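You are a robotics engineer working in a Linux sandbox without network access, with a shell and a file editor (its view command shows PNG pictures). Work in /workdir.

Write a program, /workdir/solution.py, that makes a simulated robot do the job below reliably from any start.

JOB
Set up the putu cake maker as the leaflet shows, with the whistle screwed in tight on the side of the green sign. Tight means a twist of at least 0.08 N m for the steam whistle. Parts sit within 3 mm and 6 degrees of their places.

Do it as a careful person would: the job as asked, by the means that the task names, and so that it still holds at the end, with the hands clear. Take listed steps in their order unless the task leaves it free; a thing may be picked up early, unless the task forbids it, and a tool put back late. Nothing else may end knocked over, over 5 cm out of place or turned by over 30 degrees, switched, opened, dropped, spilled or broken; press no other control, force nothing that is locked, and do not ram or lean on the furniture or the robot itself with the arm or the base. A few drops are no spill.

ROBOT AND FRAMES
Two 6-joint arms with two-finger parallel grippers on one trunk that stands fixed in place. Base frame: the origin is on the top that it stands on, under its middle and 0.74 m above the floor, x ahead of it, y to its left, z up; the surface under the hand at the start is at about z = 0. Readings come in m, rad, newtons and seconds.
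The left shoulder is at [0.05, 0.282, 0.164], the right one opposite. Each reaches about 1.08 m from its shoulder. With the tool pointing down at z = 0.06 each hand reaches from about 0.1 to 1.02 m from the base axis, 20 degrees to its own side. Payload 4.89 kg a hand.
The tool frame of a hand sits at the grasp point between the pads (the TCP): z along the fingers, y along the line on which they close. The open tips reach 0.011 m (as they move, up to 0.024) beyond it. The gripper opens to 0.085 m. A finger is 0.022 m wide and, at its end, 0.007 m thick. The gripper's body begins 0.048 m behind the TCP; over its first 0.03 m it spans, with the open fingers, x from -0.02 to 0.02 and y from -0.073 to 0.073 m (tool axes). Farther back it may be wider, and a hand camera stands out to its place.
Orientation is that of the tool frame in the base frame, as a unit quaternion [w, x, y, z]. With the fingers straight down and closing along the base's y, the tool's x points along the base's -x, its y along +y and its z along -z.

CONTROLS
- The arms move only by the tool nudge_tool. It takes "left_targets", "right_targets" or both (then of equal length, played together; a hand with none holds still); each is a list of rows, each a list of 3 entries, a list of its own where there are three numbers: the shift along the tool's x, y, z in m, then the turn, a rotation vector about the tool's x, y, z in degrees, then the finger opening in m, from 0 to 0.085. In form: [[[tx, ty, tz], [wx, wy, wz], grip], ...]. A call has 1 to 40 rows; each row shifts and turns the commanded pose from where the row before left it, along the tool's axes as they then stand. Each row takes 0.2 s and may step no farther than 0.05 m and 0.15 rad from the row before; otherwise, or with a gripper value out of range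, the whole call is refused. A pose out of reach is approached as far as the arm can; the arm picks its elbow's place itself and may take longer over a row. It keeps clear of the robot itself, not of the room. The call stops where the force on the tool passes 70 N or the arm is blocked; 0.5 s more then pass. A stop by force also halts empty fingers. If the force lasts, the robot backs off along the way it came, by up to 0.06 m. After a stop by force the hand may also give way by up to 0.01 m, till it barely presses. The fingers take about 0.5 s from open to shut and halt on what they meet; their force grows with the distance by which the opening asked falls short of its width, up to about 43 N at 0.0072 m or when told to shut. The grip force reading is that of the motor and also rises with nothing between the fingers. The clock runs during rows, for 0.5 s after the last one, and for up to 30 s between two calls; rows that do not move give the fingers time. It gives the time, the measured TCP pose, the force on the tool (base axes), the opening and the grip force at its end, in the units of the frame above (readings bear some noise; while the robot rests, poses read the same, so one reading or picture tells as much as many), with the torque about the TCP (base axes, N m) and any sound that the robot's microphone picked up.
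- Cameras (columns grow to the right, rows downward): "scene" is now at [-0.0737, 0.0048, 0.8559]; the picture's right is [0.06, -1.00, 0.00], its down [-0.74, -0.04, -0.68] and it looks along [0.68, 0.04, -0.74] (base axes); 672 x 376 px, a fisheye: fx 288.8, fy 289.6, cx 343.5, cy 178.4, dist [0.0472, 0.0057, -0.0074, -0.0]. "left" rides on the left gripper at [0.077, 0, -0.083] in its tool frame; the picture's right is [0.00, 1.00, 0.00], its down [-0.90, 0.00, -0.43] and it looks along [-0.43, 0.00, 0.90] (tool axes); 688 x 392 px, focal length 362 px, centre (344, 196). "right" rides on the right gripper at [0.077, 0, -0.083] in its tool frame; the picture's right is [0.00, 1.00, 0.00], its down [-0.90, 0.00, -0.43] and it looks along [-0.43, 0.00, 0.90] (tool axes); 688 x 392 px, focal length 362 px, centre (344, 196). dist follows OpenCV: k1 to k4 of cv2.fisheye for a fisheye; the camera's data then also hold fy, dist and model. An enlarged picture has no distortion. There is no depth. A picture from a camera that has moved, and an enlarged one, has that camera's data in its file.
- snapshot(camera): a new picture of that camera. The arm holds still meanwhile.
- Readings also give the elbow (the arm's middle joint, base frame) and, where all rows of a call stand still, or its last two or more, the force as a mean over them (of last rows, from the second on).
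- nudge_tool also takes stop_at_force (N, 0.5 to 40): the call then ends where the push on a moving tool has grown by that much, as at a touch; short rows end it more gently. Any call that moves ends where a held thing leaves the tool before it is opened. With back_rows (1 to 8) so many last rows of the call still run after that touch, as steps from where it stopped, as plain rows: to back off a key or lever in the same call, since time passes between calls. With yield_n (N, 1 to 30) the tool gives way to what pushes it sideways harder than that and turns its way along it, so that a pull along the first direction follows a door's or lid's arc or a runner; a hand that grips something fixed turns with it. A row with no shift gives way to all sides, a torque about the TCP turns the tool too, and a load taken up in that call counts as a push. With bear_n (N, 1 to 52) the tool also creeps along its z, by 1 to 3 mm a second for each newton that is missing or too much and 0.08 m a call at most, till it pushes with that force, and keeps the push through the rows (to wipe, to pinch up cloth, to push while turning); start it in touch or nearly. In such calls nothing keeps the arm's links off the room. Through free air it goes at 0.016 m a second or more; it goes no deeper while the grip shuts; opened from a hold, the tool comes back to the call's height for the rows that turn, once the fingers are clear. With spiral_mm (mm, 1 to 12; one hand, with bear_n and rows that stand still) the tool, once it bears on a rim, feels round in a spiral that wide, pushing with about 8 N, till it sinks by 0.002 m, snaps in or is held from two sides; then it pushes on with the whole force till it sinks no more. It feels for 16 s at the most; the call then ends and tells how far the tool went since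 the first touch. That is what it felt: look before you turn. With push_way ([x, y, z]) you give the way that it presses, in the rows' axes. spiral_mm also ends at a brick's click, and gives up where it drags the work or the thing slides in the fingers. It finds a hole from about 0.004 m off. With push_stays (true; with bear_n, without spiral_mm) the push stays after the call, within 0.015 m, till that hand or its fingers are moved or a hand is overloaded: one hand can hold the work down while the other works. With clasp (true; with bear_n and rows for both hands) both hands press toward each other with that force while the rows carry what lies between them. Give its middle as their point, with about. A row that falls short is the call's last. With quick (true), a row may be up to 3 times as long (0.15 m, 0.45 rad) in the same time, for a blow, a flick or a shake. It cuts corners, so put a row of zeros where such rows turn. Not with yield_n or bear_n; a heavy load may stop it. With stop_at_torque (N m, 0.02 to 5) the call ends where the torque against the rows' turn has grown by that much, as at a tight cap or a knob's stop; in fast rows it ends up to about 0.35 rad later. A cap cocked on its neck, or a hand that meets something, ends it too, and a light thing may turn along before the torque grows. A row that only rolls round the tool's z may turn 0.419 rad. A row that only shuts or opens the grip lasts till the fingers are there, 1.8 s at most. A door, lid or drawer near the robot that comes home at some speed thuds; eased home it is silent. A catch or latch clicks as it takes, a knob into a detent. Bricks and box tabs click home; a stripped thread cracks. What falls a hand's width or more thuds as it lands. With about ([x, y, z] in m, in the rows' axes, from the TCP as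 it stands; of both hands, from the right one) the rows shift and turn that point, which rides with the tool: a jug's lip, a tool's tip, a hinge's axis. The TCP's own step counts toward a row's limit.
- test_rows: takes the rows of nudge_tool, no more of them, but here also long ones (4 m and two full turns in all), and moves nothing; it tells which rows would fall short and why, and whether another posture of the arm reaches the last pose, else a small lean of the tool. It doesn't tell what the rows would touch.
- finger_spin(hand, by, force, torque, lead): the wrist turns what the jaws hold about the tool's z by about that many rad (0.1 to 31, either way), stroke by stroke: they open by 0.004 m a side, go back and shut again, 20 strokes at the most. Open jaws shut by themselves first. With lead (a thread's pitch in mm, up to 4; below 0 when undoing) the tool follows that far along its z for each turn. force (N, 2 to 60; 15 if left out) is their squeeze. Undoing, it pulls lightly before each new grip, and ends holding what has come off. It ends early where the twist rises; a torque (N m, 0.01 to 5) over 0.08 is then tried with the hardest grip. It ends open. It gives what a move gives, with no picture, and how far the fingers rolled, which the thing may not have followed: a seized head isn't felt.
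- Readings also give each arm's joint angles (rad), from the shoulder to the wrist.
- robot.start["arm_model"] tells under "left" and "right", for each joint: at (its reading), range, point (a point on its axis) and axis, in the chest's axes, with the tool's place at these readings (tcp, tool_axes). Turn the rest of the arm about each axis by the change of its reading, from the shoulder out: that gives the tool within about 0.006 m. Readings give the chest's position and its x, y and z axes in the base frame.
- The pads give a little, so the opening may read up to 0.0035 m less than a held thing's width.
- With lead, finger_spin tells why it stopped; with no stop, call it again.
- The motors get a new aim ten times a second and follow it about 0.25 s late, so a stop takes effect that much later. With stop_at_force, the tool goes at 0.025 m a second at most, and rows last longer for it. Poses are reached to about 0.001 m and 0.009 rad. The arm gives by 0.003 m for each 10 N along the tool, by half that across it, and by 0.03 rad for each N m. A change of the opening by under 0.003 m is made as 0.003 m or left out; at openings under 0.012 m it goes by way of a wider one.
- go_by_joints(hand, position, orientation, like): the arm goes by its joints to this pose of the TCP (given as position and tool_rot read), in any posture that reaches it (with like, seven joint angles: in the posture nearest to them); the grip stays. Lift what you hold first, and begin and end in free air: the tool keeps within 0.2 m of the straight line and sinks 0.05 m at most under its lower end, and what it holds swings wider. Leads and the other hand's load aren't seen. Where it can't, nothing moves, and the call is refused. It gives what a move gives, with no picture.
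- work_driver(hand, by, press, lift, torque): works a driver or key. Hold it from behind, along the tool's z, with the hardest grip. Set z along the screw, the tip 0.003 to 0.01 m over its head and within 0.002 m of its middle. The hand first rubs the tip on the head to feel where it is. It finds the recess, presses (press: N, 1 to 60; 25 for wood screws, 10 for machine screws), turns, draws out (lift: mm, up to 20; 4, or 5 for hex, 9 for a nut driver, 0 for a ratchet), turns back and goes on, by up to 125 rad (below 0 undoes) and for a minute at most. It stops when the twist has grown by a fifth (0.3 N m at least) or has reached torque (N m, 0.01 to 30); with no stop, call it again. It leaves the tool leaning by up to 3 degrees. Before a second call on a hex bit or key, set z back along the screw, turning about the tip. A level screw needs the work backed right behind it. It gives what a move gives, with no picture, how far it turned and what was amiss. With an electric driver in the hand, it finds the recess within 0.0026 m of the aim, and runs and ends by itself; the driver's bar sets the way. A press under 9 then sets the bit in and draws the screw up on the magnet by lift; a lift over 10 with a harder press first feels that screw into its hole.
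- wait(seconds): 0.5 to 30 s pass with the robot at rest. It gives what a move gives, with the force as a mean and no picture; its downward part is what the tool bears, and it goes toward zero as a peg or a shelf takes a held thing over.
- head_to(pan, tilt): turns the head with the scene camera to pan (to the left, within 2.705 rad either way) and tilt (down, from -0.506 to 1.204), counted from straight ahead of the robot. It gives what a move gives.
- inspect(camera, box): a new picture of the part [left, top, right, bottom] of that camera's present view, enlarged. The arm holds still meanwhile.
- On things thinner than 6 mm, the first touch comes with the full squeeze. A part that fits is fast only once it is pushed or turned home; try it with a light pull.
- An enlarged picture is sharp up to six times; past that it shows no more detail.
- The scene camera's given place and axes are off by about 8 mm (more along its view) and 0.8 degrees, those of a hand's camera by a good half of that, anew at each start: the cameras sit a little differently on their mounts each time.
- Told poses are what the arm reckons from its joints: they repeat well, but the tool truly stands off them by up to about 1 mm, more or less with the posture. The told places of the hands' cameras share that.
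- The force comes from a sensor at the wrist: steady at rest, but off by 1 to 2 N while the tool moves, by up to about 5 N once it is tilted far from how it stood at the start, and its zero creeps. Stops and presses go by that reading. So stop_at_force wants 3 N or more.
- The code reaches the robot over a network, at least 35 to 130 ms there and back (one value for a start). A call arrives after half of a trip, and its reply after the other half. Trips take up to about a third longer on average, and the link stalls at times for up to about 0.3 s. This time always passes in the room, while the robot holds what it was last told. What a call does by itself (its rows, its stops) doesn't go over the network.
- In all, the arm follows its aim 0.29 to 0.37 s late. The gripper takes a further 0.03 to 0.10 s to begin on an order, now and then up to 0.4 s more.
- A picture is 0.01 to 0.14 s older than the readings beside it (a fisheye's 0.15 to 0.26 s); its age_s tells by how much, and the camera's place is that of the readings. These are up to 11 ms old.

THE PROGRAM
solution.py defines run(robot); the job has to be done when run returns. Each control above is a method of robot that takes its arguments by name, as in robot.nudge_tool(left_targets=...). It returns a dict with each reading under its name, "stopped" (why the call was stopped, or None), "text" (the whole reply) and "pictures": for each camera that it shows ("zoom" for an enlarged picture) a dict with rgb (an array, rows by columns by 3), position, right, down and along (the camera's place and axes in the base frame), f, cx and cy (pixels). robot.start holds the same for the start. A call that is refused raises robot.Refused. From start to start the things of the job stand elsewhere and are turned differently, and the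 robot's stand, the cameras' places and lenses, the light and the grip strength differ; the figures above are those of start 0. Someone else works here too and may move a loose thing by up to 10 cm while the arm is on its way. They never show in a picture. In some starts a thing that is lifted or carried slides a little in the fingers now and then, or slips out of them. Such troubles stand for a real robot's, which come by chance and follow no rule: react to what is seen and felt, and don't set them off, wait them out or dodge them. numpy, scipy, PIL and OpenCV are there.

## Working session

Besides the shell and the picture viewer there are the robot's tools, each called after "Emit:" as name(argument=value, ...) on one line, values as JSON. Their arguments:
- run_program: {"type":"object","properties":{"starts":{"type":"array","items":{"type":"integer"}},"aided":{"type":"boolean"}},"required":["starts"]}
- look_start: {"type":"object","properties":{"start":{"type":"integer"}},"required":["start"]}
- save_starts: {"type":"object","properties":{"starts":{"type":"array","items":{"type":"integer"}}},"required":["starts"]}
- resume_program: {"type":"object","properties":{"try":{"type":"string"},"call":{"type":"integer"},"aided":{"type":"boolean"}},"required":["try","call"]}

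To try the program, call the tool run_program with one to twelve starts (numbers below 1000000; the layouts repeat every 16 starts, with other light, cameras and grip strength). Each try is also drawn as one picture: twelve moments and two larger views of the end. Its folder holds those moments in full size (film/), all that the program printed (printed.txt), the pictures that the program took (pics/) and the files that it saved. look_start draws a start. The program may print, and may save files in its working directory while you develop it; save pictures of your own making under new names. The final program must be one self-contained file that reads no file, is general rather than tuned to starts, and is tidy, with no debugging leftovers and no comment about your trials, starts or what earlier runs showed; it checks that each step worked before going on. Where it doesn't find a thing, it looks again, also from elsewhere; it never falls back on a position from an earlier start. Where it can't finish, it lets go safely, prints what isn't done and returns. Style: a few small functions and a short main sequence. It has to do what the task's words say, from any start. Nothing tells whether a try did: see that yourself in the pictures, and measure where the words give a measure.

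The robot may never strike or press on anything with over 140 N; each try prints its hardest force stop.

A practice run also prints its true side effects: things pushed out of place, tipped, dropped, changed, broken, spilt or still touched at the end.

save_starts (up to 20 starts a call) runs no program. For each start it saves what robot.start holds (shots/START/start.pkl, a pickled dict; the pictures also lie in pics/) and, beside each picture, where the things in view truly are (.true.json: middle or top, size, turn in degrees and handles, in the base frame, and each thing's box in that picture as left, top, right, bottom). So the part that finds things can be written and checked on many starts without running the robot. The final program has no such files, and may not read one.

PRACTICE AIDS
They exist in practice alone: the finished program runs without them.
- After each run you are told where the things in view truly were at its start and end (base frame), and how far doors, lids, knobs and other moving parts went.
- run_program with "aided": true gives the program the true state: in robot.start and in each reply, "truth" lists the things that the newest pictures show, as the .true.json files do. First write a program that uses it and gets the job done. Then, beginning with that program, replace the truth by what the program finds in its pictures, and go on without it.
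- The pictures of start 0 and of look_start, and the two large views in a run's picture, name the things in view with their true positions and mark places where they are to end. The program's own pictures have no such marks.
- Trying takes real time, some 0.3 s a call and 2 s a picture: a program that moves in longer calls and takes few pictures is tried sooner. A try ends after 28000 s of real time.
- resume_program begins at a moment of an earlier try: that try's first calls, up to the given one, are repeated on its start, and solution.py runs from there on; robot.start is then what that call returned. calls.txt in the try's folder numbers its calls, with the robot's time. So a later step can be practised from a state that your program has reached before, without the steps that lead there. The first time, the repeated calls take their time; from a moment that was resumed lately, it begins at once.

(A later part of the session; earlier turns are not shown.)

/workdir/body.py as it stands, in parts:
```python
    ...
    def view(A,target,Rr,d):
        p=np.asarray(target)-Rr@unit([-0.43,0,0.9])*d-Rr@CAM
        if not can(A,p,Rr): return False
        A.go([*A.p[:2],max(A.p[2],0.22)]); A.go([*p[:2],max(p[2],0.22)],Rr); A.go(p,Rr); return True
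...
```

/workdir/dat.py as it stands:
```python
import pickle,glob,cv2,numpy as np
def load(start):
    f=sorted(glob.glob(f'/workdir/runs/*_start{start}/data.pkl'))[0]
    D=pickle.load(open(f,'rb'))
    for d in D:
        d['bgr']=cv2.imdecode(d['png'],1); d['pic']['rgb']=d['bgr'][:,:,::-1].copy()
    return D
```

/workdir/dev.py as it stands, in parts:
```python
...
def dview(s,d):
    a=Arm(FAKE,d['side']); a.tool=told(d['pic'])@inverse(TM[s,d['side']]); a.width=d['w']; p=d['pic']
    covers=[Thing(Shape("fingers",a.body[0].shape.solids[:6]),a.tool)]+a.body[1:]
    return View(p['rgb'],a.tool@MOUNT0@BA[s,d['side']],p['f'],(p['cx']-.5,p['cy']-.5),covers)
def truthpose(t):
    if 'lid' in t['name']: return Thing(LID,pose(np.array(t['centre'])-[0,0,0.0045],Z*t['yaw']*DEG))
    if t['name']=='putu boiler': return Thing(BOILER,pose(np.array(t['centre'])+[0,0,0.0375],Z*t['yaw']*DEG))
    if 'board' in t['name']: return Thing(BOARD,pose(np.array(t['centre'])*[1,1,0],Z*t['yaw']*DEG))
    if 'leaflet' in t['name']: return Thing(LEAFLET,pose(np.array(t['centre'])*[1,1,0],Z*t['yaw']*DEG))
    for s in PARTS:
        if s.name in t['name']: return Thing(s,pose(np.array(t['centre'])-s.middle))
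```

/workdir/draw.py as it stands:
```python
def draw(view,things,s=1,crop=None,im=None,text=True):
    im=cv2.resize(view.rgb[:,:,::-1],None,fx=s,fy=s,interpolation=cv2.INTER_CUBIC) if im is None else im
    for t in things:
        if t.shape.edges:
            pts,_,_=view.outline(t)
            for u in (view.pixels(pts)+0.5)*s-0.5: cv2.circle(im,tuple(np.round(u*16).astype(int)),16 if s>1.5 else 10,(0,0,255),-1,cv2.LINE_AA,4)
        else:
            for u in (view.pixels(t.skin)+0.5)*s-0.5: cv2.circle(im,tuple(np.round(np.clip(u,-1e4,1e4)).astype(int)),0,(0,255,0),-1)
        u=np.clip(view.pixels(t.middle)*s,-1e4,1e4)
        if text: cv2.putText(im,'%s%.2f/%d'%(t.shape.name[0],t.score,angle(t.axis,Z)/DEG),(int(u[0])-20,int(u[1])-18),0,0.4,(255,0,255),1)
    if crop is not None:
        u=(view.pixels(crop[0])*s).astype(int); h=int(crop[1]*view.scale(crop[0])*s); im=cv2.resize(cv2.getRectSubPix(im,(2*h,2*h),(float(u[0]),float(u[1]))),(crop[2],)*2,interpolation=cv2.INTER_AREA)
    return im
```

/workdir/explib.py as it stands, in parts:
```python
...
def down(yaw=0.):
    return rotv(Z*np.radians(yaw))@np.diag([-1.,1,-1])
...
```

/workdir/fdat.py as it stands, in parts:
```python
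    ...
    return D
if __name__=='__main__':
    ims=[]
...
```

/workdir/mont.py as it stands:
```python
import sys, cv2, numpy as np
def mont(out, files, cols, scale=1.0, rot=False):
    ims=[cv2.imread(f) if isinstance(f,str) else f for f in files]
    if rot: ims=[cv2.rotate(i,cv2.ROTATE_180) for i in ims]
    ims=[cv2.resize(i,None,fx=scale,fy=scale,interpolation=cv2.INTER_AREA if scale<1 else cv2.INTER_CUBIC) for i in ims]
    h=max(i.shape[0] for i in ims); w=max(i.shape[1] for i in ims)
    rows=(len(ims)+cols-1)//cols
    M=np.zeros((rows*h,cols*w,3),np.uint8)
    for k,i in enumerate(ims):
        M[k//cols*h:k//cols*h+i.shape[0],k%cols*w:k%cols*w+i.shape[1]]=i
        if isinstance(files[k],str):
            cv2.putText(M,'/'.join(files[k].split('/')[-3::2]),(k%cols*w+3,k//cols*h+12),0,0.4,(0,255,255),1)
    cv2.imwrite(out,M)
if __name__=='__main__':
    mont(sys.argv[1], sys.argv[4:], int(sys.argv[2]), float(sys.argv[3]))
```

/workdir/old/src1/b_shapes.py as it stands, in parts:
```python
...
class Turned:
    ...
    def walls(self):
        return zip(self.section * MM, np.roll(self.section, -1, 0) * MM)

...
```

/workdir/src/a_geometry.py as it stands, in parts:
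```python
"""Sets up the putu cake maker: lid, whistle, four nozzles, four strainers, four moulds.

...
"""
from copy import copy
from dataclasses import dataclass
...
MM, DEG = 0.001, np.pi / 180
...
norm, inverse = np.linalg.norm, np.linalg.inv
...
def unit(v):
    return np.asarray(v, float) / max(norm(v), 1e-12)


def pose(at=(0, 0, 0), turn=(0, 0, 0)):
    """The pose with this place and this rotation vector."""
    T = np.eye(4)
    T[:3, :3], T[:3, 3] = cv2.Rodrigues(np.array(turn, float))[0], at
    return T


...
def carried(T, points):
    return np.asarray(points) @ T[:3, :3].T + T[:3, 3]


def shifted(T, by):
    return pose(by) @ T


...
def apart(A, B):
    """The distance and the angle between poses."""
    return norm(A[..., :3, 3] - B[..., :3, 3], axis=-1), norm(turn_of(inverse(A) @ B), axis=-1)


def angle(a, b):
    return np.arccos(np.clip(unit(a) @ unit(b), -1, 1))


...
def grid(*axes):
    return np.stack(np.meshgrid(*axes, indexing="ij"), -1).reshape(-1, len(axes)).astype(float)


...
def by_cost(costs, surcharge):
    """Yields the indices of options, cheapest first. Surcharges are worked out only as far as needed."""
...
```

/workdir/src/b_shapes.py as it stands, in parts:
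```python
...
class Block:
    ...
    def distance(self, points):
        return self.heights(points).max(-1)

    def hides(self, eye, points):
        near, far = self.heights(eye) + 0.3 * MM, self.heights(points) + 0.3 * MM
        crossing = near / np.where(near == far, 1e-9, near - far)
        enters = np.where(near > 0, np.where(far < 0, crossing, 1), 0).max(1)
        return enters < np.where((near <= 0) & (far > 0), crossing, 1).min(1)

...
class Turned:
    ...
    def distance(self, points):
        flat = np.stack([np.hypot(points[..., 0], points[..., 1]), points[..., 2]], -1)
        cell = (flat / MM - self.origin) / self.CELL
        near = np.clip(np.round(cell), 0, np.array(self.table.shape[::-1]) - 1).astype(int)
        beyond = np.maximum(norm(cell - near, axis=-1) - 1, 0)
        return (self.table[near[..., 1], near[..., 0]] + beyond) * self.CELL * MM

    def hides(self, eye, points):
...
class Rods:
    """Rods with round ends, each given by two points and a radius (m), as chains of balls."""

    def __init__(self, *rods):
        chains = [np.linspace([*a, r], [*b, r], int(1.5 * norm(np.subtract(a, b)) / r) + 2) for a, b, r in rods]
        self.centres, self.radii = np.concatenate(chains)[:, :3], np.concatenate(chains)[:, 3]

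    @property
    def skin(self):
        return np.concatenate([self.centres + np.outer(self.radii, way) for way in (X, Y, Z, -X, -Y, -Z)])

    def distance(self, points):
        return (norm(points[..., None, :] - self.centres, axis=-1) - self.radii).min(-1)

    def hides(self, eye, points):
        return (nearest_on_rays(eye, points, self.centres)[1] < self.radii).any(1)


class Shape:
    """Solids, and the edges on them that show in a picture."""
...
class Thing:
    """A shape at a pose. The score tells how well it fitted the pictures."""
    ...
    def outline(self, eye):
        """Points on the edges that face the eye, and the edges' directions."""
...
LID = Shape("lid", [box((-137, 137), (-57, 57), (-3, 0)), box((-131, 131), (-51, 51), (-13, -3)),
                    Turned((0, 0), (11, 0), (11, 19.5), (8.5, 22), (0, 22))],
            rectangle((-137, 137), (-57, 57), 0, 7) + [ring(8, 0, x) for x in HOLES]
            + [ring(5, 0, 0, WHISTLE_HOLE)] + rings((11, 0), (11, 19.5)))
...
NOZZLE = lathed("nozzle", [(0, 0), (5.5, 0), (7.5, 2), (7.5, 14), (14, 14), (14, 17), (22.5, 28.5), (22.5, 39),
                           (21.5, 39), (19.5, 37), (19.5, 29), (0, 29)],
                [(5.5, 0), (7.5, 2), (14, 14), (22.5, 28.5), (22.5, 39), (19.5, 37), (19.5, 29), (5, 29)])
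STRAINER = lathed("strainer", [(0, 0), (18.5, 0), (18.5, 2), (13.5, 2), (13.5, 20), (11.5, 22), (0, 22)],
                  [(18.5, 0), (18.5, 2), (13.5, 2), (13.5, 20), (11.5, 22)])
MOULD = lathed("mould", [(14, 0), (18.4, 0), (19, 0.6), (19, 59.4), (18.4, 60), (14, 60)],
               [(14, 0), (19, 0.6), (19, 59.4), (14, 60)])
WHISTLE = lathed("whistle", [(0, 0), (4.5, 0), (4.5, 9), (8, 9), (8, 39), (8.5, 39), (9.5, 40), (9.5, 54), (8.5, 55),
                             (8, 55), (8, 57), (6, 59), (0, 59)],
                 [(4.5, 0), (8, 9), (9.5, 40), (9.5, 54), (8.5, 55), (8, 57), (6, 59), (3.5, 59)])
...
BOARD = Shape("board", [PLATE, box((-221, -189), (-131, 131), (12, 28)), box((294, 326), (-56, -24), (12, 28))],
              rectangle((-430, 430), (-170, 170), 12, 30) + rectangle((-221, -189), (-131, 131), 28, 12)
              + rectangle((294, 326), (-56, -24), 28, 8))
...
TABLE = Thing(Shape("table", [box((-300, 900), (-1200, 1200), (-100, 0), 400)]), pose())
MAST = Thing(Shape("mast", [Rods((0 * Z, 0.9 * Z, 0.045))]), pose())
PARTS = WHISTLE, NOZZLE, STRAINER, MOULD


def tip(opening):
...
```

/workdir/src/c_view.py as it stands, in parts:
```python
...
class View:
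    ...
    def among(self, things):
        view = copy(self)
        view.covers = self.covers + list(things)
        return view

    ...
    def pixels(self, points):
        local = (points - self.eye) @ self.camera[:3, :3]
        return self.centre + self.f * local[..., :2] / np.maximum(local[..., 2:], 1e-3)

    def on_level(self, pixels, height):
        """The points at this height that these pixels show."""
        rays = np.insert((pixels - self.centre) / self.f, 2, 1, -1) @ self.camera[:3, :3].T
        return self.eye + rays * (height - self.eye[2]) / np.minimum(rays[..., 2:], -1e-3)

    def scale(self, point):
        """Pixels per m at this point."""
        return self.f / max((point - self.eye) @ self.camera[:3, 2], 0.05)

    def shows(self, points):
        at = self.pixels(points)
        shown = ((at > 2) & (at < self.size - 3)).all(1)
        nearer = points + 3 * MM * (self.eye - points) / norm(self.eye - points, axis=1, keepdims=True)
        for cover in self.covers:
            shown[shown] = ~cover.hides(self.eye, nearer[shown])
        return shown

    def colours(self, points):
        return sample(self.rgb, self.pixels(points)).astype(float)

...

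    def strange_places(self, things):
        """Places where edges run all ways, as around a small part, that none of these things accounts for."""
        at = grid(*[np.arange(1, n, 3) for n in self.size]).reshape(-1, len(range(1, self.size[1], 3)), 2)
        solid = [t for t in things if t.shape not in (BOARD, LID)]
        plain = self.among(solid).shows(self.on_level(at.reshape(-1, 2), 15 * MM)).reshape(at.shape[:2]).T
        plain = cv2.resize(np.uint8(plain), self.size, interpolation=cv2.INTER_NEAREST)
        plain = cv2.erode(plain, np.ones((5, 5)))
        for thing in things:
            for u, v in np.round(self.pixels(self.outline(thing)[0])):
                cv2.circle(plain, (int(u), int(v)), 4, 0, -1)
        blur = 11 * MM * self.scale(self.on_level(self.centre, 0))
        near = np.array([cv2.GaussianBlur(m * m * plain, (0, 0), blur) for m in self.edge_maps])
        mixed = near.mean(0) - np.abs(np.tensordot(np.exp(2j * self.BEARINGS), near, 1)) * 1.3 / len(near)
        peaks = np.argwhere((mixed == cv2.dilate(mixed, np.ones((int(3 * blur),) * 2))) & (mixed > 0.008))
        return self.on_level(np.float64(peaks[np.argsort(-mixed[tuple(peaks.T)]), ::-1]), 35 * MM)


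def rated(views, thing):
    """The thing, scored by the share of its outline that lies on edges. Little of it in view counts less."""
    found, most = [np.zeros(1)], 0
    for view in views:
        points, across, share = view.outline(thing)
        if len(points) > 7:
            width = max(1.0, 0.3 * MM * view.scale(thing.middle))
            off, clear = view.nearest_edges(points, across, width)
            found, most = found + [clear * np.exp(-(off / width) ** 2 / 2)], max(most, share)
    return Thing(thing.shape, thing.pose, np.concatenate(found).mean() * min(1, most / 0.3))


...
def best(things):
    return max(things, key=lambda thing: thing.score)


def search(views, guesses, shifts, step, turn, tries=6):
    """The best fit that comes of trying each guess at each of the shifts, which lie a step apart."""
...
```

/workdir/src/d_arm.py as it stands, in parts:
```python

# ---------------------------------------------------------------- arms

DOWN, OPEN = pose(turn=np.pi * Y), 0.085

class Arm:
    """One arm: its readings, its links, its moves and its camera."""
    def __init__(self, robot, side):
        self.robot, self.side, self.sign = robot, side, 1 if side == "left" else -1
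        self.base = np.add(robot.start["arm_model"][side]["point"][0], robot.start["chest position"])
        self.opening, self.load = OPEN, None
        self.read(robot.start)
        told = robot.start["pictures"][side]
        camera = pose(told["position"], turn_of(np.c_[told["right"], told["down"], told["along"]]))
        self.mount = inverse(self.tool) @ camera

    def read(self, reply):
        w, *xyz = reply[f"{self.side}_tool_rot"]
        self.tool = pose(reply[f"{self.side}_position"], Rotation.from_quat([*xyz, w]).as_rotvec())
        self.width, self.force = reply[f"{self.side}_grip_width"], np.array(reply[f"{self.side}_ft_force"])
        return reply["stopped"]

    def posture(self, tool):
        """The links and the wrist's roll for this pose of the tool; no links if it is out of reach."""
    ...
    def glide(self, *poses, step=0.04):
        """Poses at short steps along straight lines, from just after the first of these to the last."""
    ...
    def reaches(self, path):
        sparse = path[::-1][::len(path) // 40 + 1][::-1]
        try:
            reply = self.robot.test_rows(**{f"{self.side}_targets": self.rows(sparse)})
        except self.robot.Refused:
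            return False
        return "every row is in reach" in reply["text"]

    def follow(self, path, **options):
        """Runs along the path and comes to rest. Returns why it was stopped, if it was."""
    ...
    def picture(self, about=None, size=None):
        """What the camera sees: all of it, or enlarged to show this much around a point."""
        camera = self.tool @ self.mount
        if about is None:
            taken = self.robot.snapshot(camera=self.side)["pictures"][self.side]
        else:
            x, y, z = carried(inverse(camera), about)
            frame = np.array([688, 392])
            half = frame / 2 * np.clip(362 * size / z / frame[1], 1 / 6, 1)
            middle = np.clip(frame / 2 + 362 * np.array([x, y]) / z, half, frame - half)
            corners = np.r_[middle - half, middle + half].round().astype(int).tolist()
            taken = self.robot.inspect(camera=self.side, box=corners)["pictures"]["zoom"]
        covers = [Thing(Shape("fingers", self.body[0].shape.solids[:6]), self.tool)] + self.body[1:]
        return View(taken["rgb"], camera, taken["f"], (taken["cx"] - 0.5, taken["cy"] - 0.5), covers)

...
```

View /workdir/start0/pics/000_scene.png

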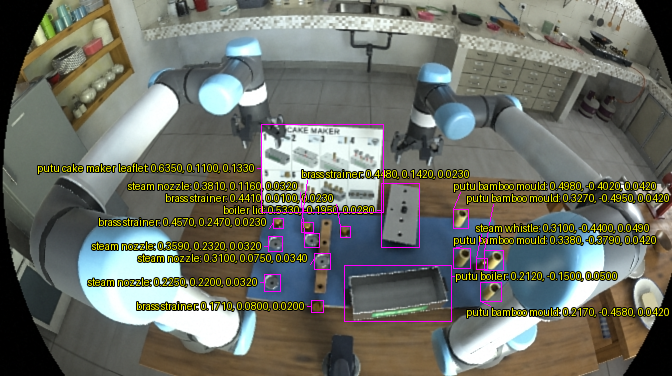

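```bash
cd /workdir && cat > t2.py <<'EOF'
from dev import *
import json
def truth(s):
    out={}
    for f in glob.glob(f'shots/{s}/pics/*.true.json'):
        j=json.load(open(f)); j=j if isinstance(j,list) else j.get('things',j)
        for t in j: out[t['name'],tuple(np.round(t['centre'],3))]=t
    return list(out.values())
if __name__=='__main__':
    print(truth(0)[0]); print(truth(13)[5])
    ims=[]
    for s in range(16):
        im=np.full((330,520,3),255,np.uint8); P=lambda p:(int(230-p[1]*370),int(310-p[0]*370))
        for t in truth(s):
            th=truthpose(t)
            if th is None: print(s,t['name'],t['centre']); continue
            h=cv2.convexHull(np.array([P(p) for p in th.skin]))
            col={'nozzle':(120,120,120),'strainer':(0,160,255),'mould':(0,200,200),'whistle':(0,0,255),'lid':(255,0,255),'boiler':(0,150,0),'board':(255,100,0),'leaflet':(0,0,0)}[th.shape.name]
            cv2.polylines(im,[h],True,col,1)
            if th.shape is BOILER: cv2.circle(im,P(carried(th.pose,[0,-.055,0])),4,col,-1)
            if th.shape is BOARD: 
                for b in BOARD.solids[1:]: cv2.polylines(im,[cv2.convexHull(np.array([P(p) for p in carried(th.pose,b.skin)]))],True,col,1)
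        for y in (-.42,.42): cv2.circle(im,P((0.06,y)),int(.07*370),(0,0,0),1); cv2.circle(im,P((0.06,y)),int(.218*370),(200,200,200),1)
        cv2.putText(im,str(s),(5,20),0,.7,(0,0,0),2); ims.append(im)
    mont('v/layouts.png',ims,4)
EOF
python3 t2.py
```

```text
{'name': 'putu boiler', 'centre': [0.212, -0.15, 0.05], 'size': [0.306, 0.11, 0.075], 'yaw': -81.0, 'tilt': 0, 'foot_top_z': [0.012, 0.087]}
{'name': 'brass strainer', 'centre': [0.49, 0.267, 0.023], 'size': [0.037, 0.037, 0.022], 'yaw': -15.0, 'tilt': 0, 'foot_top_z': [0.012, 0.034], 'box': [168, 141, 206, 176]}
```

View /workdir/v/layouts.png

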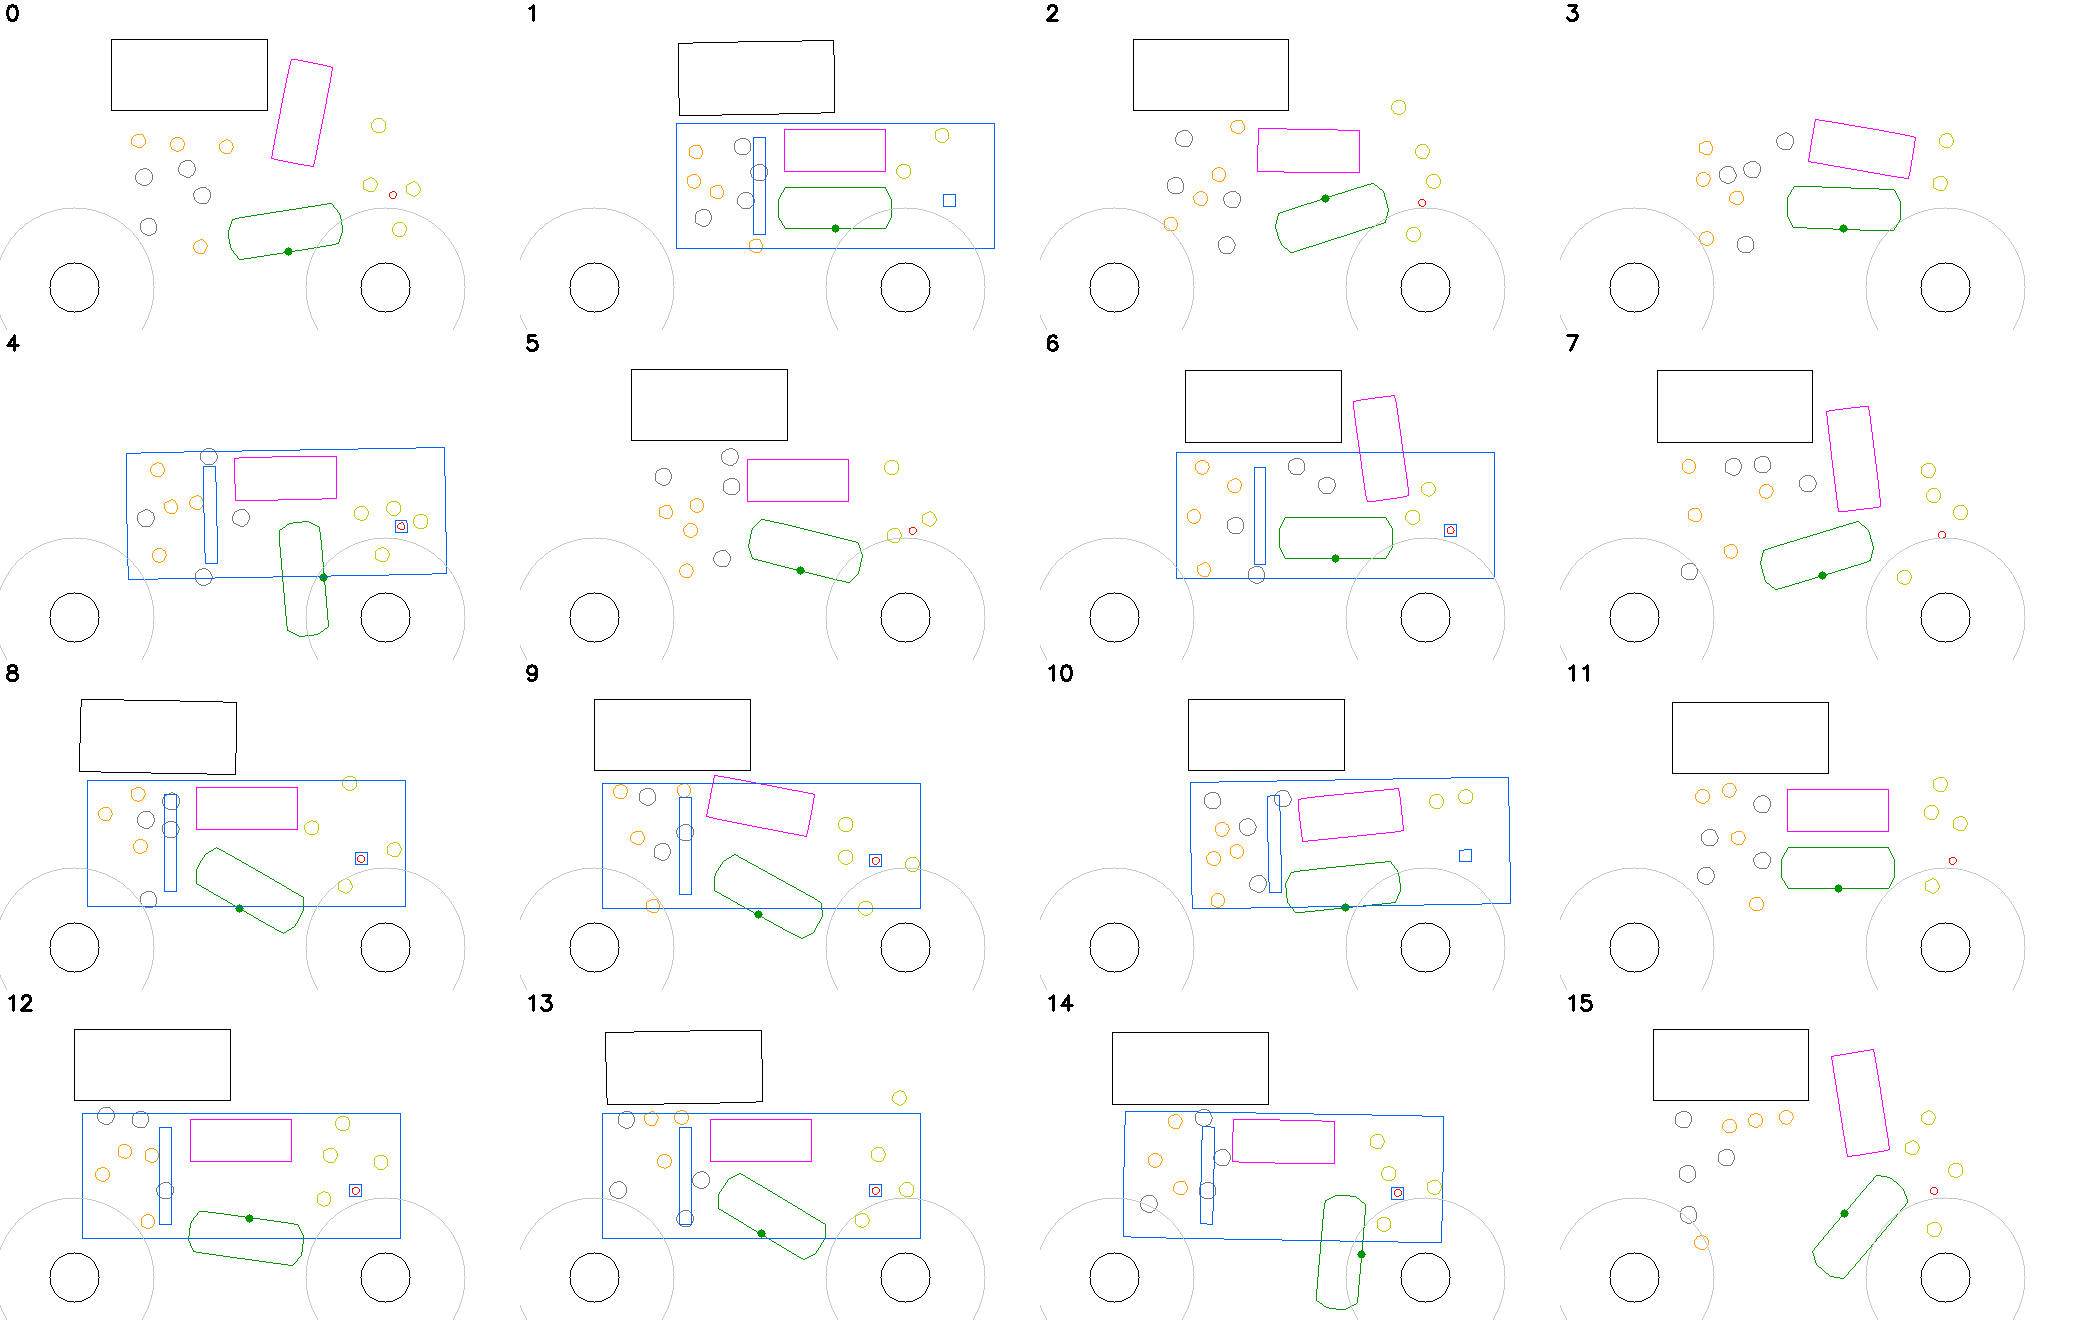

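```bash
cd /workdir
cat > t3.py <<'EOF'
from dev import *
from t2 import truth
ims=[];walls=[]
for s in (0,1,2,3,4,5,6,13,14,15):
    T=[truthpose(t) for t in truth(s)]; B=[t for t in T if t.shape is BOILER][0]
    D=load(s)
    if s==0: print([(d['tag'],d['side']) for d in D])
    for d in D:
        if d['tag']=='survey' and s in (0,13) : ims.append(draw(dview(s,d),[t for t in T if t.shape in(LEAFLET,BOARD,LID,BOILER)],1,text=False))
    cand=[]
    for d in D:
        if d['tag'] not in('survey','tile','boiler'): continue
        v=dview(s,d); c=carried(B.pose,[0,-.055,-.037]); n=-B.pose[:3,1]
        if v.shows(c[None])[0]: cand.append((unit(v.eye-c)@n*v.scale(c),len(cand),v))
    v=max(cand)[2]
    g=grid(np.arange(0,-76,-1),np.arange(-135,136)); P=carried(B.pose,np.c_[g[:,1],-55+0*g[:,0],g[:,0]]*MM).reshape(76,-1,3)
    walls.append(cv2.resize(np.uint8(v.colours(P))[:,:,::-1],None,fx=2,fy=2))
mont('v/a.png',ims,3); mont('v/b.png',walls,3)
EOF
python3 t3.py
```

```text
[('survey', 'right'), ('tile', 'right'), ('tile', 'right'), ('survey', 'right'), ('tile', 'right'), ('tile', 'right'), ('fingers', 'right'), ('fingers', 'right'), ('survey', 'left'), ('tile', 'left'), ('tile', 'left'), ('fingers', 'left'), ('fingers', 'left'), ('lid', 'left'), ('lid', 'left'), ('lid', 'left'), ('lid', 'left'), ('boiler', 'left'), ('near', 'left'), ('close', 'left'), ('near', 'left'), ('close', 'left'), ('near', 'left'), ('near', 'left'), ('close', 'left'), ('near', 'left'), ('near', 'left'), ('close', 'left'), ('near', 'left'), ('near', 'left'), ('lid', 'right'), ('lid', 'right'), ('lid', 'right'), ('lid', 'right'), ('lid', 'right'), ('lid', 'right'), ('boiler', 'right'), ('near', 'right'), ('near', 'right'), ('near', 'right'), ('near', 'right'), ('near', 'right')]
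```

View /workdir/v/a.png

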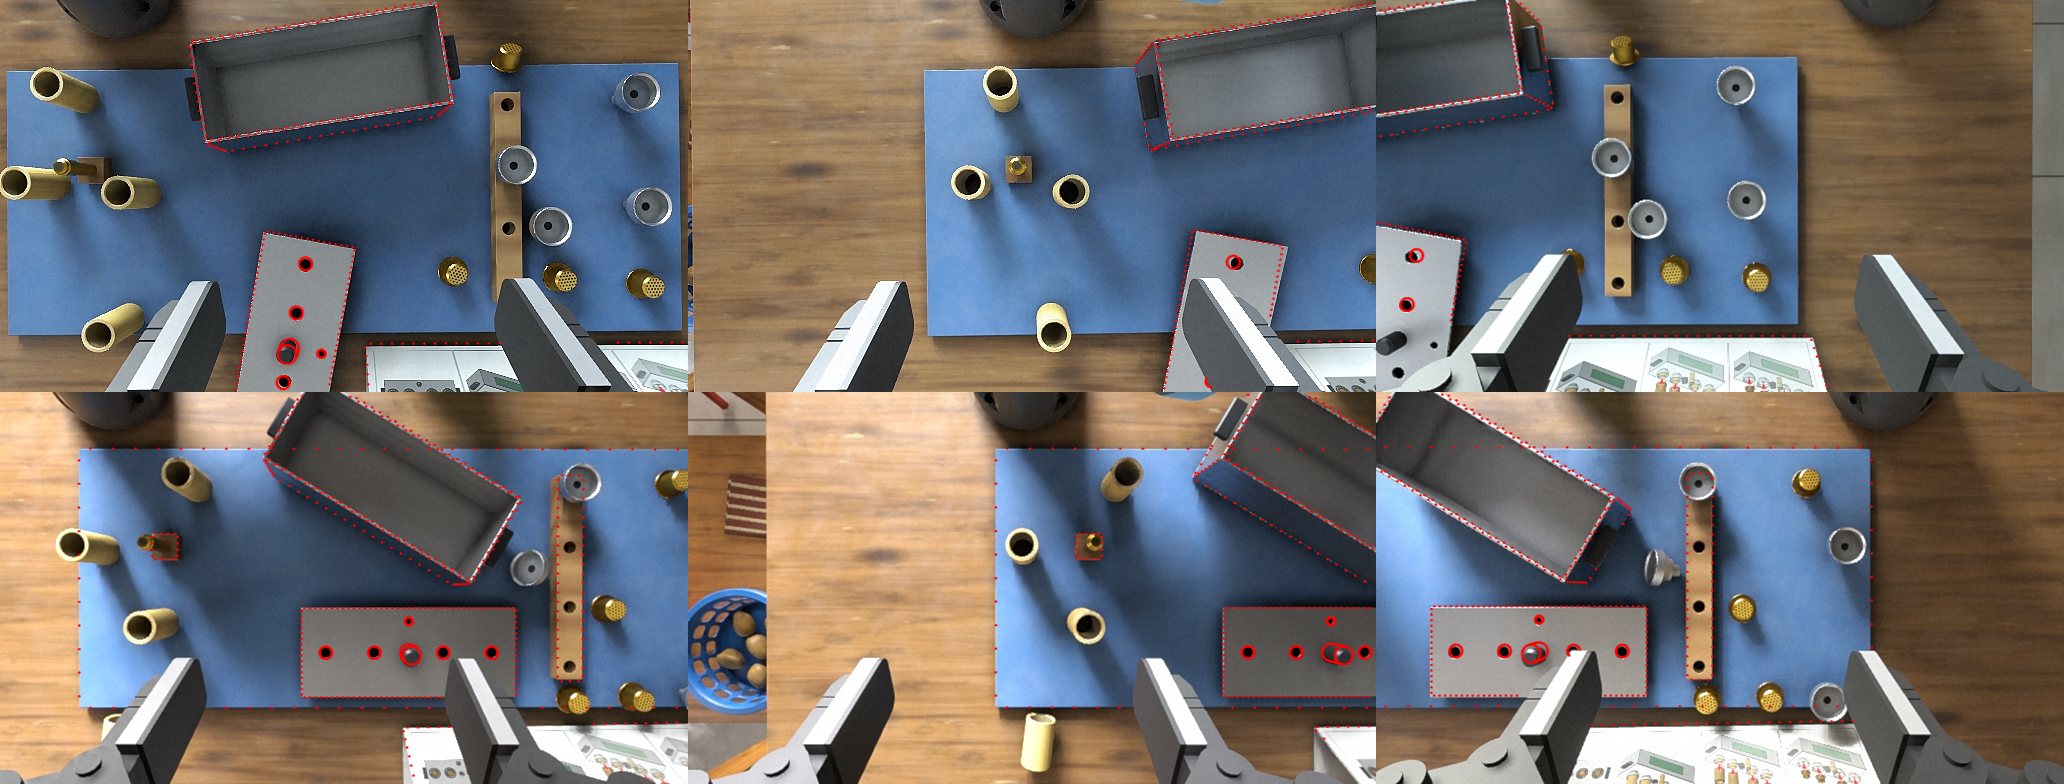

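View /workdir/v/b.png

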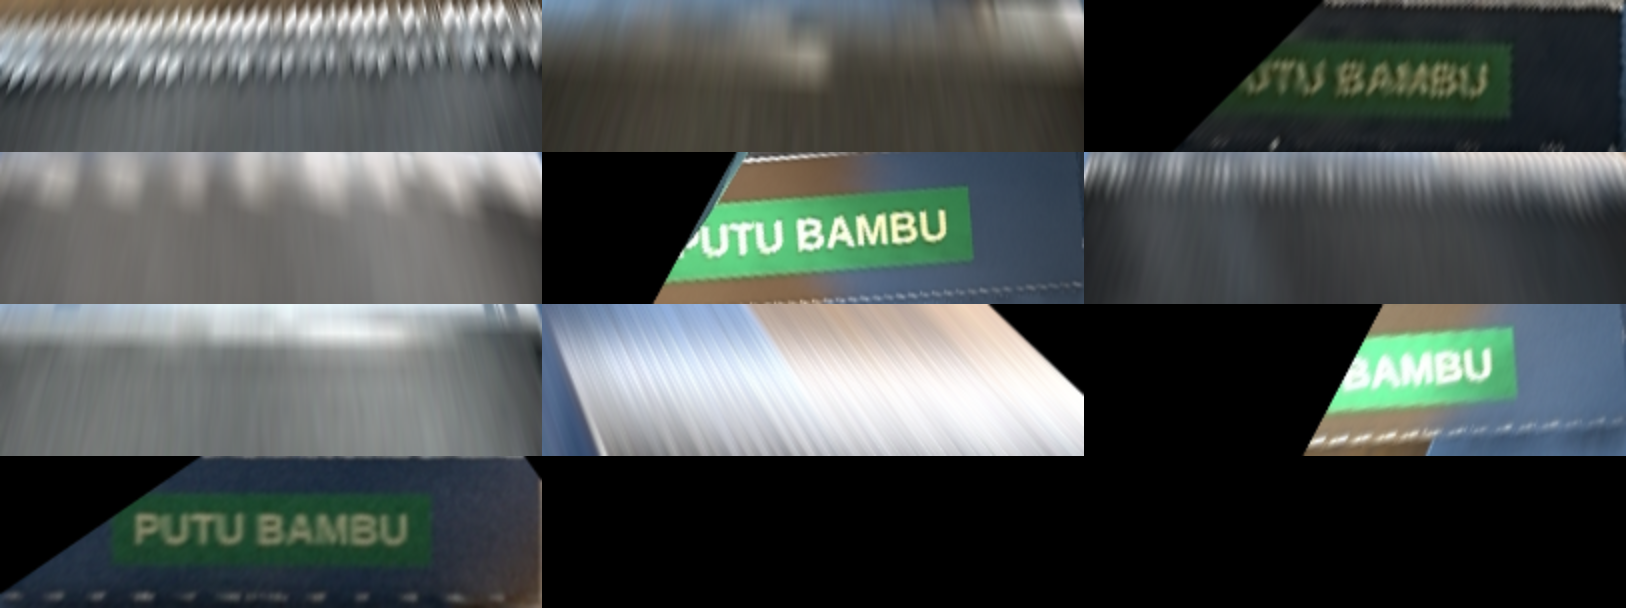

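```bash
cd /workdir && python3 - <<'EOF'
import re
p='src/c_view.py'; s=open(p).read()
old=s[s.index('    def strange_places'):s.index('def rated')]
new='''    def ground(self, pixels, things):
        """The points just above the board, or the lid, that these pixels show."""
        points = self.on_level(pixels, 15 * MM)
        for lid in [thing for thing in things if thing.shape is LID]:
            above = self.on_level(pixels, lid.pose[2, 3] + 8 * MM)
            points = np.where(lid.distance(above)[:, None] < 15 * MM, above, points)
        return points

    def strange_places(self, things):
        """Places where edges run all ways, as around a small part, that none of these things accounts for."""
        columns, lines = (np.arange(1, n, 3) for n in self.size)
        plain = self.among(t for t in things if t.shape is not BOARD).shows(self.ground(grid(columns, lines), things))
        plain = cv2.resize(np.uint8(plain).reshape(len(columns), -1).T, self.size, interpolation=cv2.INTER_NEAREST)
        plain = cv2.erode(plain, np.ones((5, 5)))
        for thing in things:
            for u, v in np.round(self.pixels(self.outline(thing)[0])):
                cv2.circle(plain, (int(u), int(v)), 4, 0, -1)
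        blur = 11 * MM * self.scale(self.on_level(self.centre, 0))
        near = np.array([cv2.GaussianBlur(m * m * plain, (0, 0), blur) for m in self.edge_maps])
        mixed = near.mean(0) - np.abs(np.tensordot(np.exp(2j * self.BEARINGS), near, 1)) * 1.3 / len(near)
        peaks = np.argwhere((mixed == cv2.dilate(mixed, np.ones((int(3 * blur),) * 2))) & (mixed > 0.008))
        places = self.ground(np.float64(peaks[np.argsort(-mixed[tuple(peaks.T)]), ::-1]), things)
        return [place + 18 * MM * unit(self.eye - place) for place in places]


'''
s=s.replace(old,new)
s=s[:s.index('\n\n# ---------------------------------------------------------------- arms')] if '---- arms' in s else s
s+='''

def sideways(view, reach, step):
    """Shifts across the camera's line of sight."""
    steps = np.arange(-reach, reach + step / 2, step)
    return grid(steps, steps) @ view.camera[:3, :2].T


def identify(view, place):
    """The small part that best fits the picture near this place, however it stands or lies."""
    fits = []
    for shape in PARTS:
        turns = [spin @ pose(turn=tilt * DEG * Y) for tilt in TILTS[shape] for spin in spins(16 if tilt % 180 else 1)]
        guesses = [Thing(shape, pose(place) @ turn @ pose(-shape.middle)) for turn in turns]
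        fits += [search([view], some, sideways(view, 26 * MM, 2 * MM), 2 * MM, 0.2, tries)
                 for some, tries in ((guesses[:1], 2), (guesses[1:], 4))]
    return best(fits)
'''
open(p,'w').write(s)
p='src/b_shapes.py'; s=open(p).read()
s=s.replace('''PARTS = WHISTLE, NOZZLE, STRAINER, MOULD
''','''PARTS = WHISTLE, NOZZLE, STRAINER, MOULD
TILTS = {WHISTLE: (0, 87), NOZZLE: (0, 35, 61, 180), STRAINER: (0, 35, 75, 180), MOULD: (0, 90)}
''')
open(p,'w').write(s)
EOF
head -5 src/d_arm.py; tail -30 src/c_view.py | head -12
cat > src/e_bench.py <<'EOF'


# ---------------------------------------------------------------- moving among things

class Trouble(Exception):
    """A step didn't work."""


def between(a, b, wide=0.04):
    """The gap between two things, as long as it isn't wide."""
    gaps = [wide]
    if norm(a.middle - b.middle) < a.shape.radius + b.shape.radius + wide:
        for skin, other in (a.skin, b), (b.skin, a):
            near = skin[norm(skin - other.middle, axis=1) < other.shape.radius + wide]
            gaps.append(other.distance(near).min(initial=wide))
    return min(gaps)


class Bench:
    """The things on the table, as last seen, and the two arms among them."""
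    ATTITUDES = np.array([pose(turn=tilt * DEG * way[:3, 0]) @ spin @ DOWN for tilt in (0, 25, 50)
                          for way in spins(8 if tilt else 1) for spin in spins(8)])

    def __init__(self, robot):
        self.arms, self.things, self.maker = [Arm(robot, "left"), Arm(robot, "right")], [], []

    def the(self, shape):
        return next(thing for thing in self.things if thing.shape is shape)

    def loose(self, *shapes):
        return [thing for thing in self.things if thing.shape in shapes and thing not in self.maker]

    def other(self, arm):
        return self.arms[arm is self.arms[0]]

    def gap(self, arm, tool, opening, load=None, but=None):
        """How far the arm stays clear of everything, with its tool at this pose."""
        links, roll = arm.posture(tool)
        if links is None or abs(roll) > 2.75:
            return -1
        other = self.other(arm)
        fixed = [t for t in self.things if t is not but] + [MAST] + other.body(other.tool if arm.parking else other.home)
        burden = arm.burden(tool, opening, load)
        gap = 5 * (min((t.distance(links.centres) - links.radii).min() for t in fixed + burden[1:]) - 6 * MM)
        return gap if gap < 0 else min(gap, *(between(a, b) for a in burden for b in fixed + [TABLE]))

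    def routes(self, arm, goal):
        """Ways to the goal, in legs: up, across and down."""
        low = [min(t.skin[:, 2].min() for t in arm.burden(T, arm.opening, arm.load)) for T in (arm.tool, goal)]
        near = norm((goal - arm.tool)[:2, 3]) < 0.03
        for hub, height in product((None, 0.3, 0.45), [0] * near + [0.11, 0.15, 0.2, 0.25, 0.31]):
            first, last = (shifted(T, max(height - z, 0) * Z) for T, z in zip((arm.tool, goal), low))
            via = [shifted(DOWN, [hub, (first[1, 3] + last[1, 3]) / 2, max(first[2, 3], last[2, 3])])] if hub else []
            yield [(arm.tool, first), (first, *via, last), (last, goal)]

    def travel(self, arm, goal):
        """Takes the arm to the goal by the first route that is clear."""
        if not arm.parking:
            self.park(self.other(arm))
        def gap(tool):
            return self.gap(arm, tool, max(arm.width, arm.opening), arm.load)
        needs = min(gap(arm.tool), 15 * MM) - 3 * MM, 20 * MM, max(min(gap(goal), 15 * MM) - 3 * MM, MM)
        for route in self.routes(arm, goal):
            brief = max(apart(route[1][0], route[1][-1]) / np.array([0.015, 0.15])) < 1
            legs = [arm.glide(*leg) for leg in route]
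            if all(gap(T) > (min(needs) if brief else need) for leg, need in zip(legs, needs) for T in leg):
                path = [T for leg in legs for T in leg + leg[-1:] * (len(leg) > 1)]
                if arm.reaches(path):
                    if stopped := arm.follow(path):
                        raise Trouble(f"the {arm.side} arm was stopped: {stopped}")
                    return
        raise Trouble(f"the {arm.side} arm has no clear way")

    def park(self, arm):
        if apart(arm.tool, arm.home)[0] > 0.02:
            arm.parking = True
            try:
                self.travel(arm, arm.home)
            finally:
                arm.parking = False

    def face(self, point, distance, side=Z):
        """Brings a camera to look at the point from about that side. Returns its arm."""
        options, costs = list(product(self.arms, self.ATTITUDES)), []
        for k, (arm, attitude) in enumerate(options):
            camera = attitude @ arm.mount
            tool = shifted(attitude, point - carried(camera, distance * Z))
            options[k] = arm, tool
            costs.append(3 * angle(-camera[:3, 2], side) + 0.4 * apart(tool, DOWN)[1] + arm.strain(tool) + bool(arm.load))

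        def surcharge(k):
            arm, tool = options[k]
            covers = self.things + arm.burden(tool, arm.width, arm.load)[1:] + [MAST]
            eye = (tool @ arm.mount)[:3, 3]
            hidden = any(t.hides(eye, point[None] + 0.04 * unit(eye - point))[0] for t in covers)
            return np.inf if hidden or self.gap(arm, tool, OPEN, arm.load) < 0.03 else 0

        for k in islice(by_cost(costs, surcharge), 6):
            with suppress(Trouble):
                self.travel(*options[k])
                return options[k][0]
        raise Trouble("no camera gets a view")

    def picture(self, arm, about=None, size=None):
        other = self.other(arm)
        return arm.picture(about, size).among(other.body(other.tool))

    def without(self, thing):
        return [other for other in self.things if other is not thing]
EOF
python3 - <<'EOF'
p='/workdir/src/d_arm.py'; s=open(p).read()
s=s.replace('''        self.opening, self.load = OPEN, None
''','''        self.home = pose((0.36, 0.286 * self.sign, 0.58), 15 * DEG * Y) @ DOWN
        self.opening, self.load, self.parking = OPEN, None, False
''')
s=s.replace('''    @property
    def body(self):
        links = self.posture(self.tool)[0]
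        return self.burden(self.tool, self.width, self.load) + [Thing(Shape("arm", [links]), pose())] * bool(links)
''','''    def body(self, tool):
        """The hand, its load and the links, with the tool at this pose."""
        links = self.posture(tool)[0]
        return self.burden(tool, self.width, self.load) + ([Thing(Shape("arm", [links]), pose())] if links else [])

    def strain(self, tool):
        """How far the tool is out of the range where the arm works with ease."""
        wrist = tool[..., :2, 3] - 0.242 * tool[..., :2, 2]
        return 3 * np.maximum(np.abs(norm(wrist - self.base[:2], axis=-1) - 0.42) - 0.08, 0)
''')
s=s.replace('''        covers = [Thing(Shape("fingers", self.body[0].shape.solids[:6]), self.tool)] + self.body[1:]
''','''        whole, *rest = self.body(self.tool)
        covers = [Thing(Shape("fingers", whole.shape.solids[:6]), self.tool)] + rest
''')
open(p,'w').write(s)
p='/workdir/src/a_geometry.py'; s=open(p).read()
s=s.replace('from copy import copy','from contextlib import suppress\nfrom copy import copy')
open(p,'w').write(s)
p='/workdir/dev.py'; s=open(p).read()
s=s.replace('a.body[0]','a.body(a.tool)[0]').replace('a.body[1:]','a.body(a.tool)[1:]')
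open(p,'w').write(s)
EOF
```

```text
# ---------------------------------------------------------------- arms

DOWN, OPEN = pose(turn=np.pi * Y), 0.085


def search(views, guesses, shifts, step, turn, tries=6):
    """The best fit that comes of trying each guess at each of the shifts, which lie a step apart."""
    coarse = [view.reduced(2 / step / view.scale(guesses[0].middle)) for view in views]
    scores = np.array([sum(view.matches(guess, shifts) for view in coarse) for guess in guesses])
    fits = []
    for _ in range(tries):
        k, at = np.unravel_index(scores.argmax(), scores.shape)
        scores[k, norm(shifts - shifts[at], axis=1) < 2.5 * step] = 0
        guess = Thing(guesses[k].shape, shifted(guesses[k].pose, shifts[at]))
        fits.append(refine(views, guess, 1.2 * step, 12 * MM, turn, 10))
```

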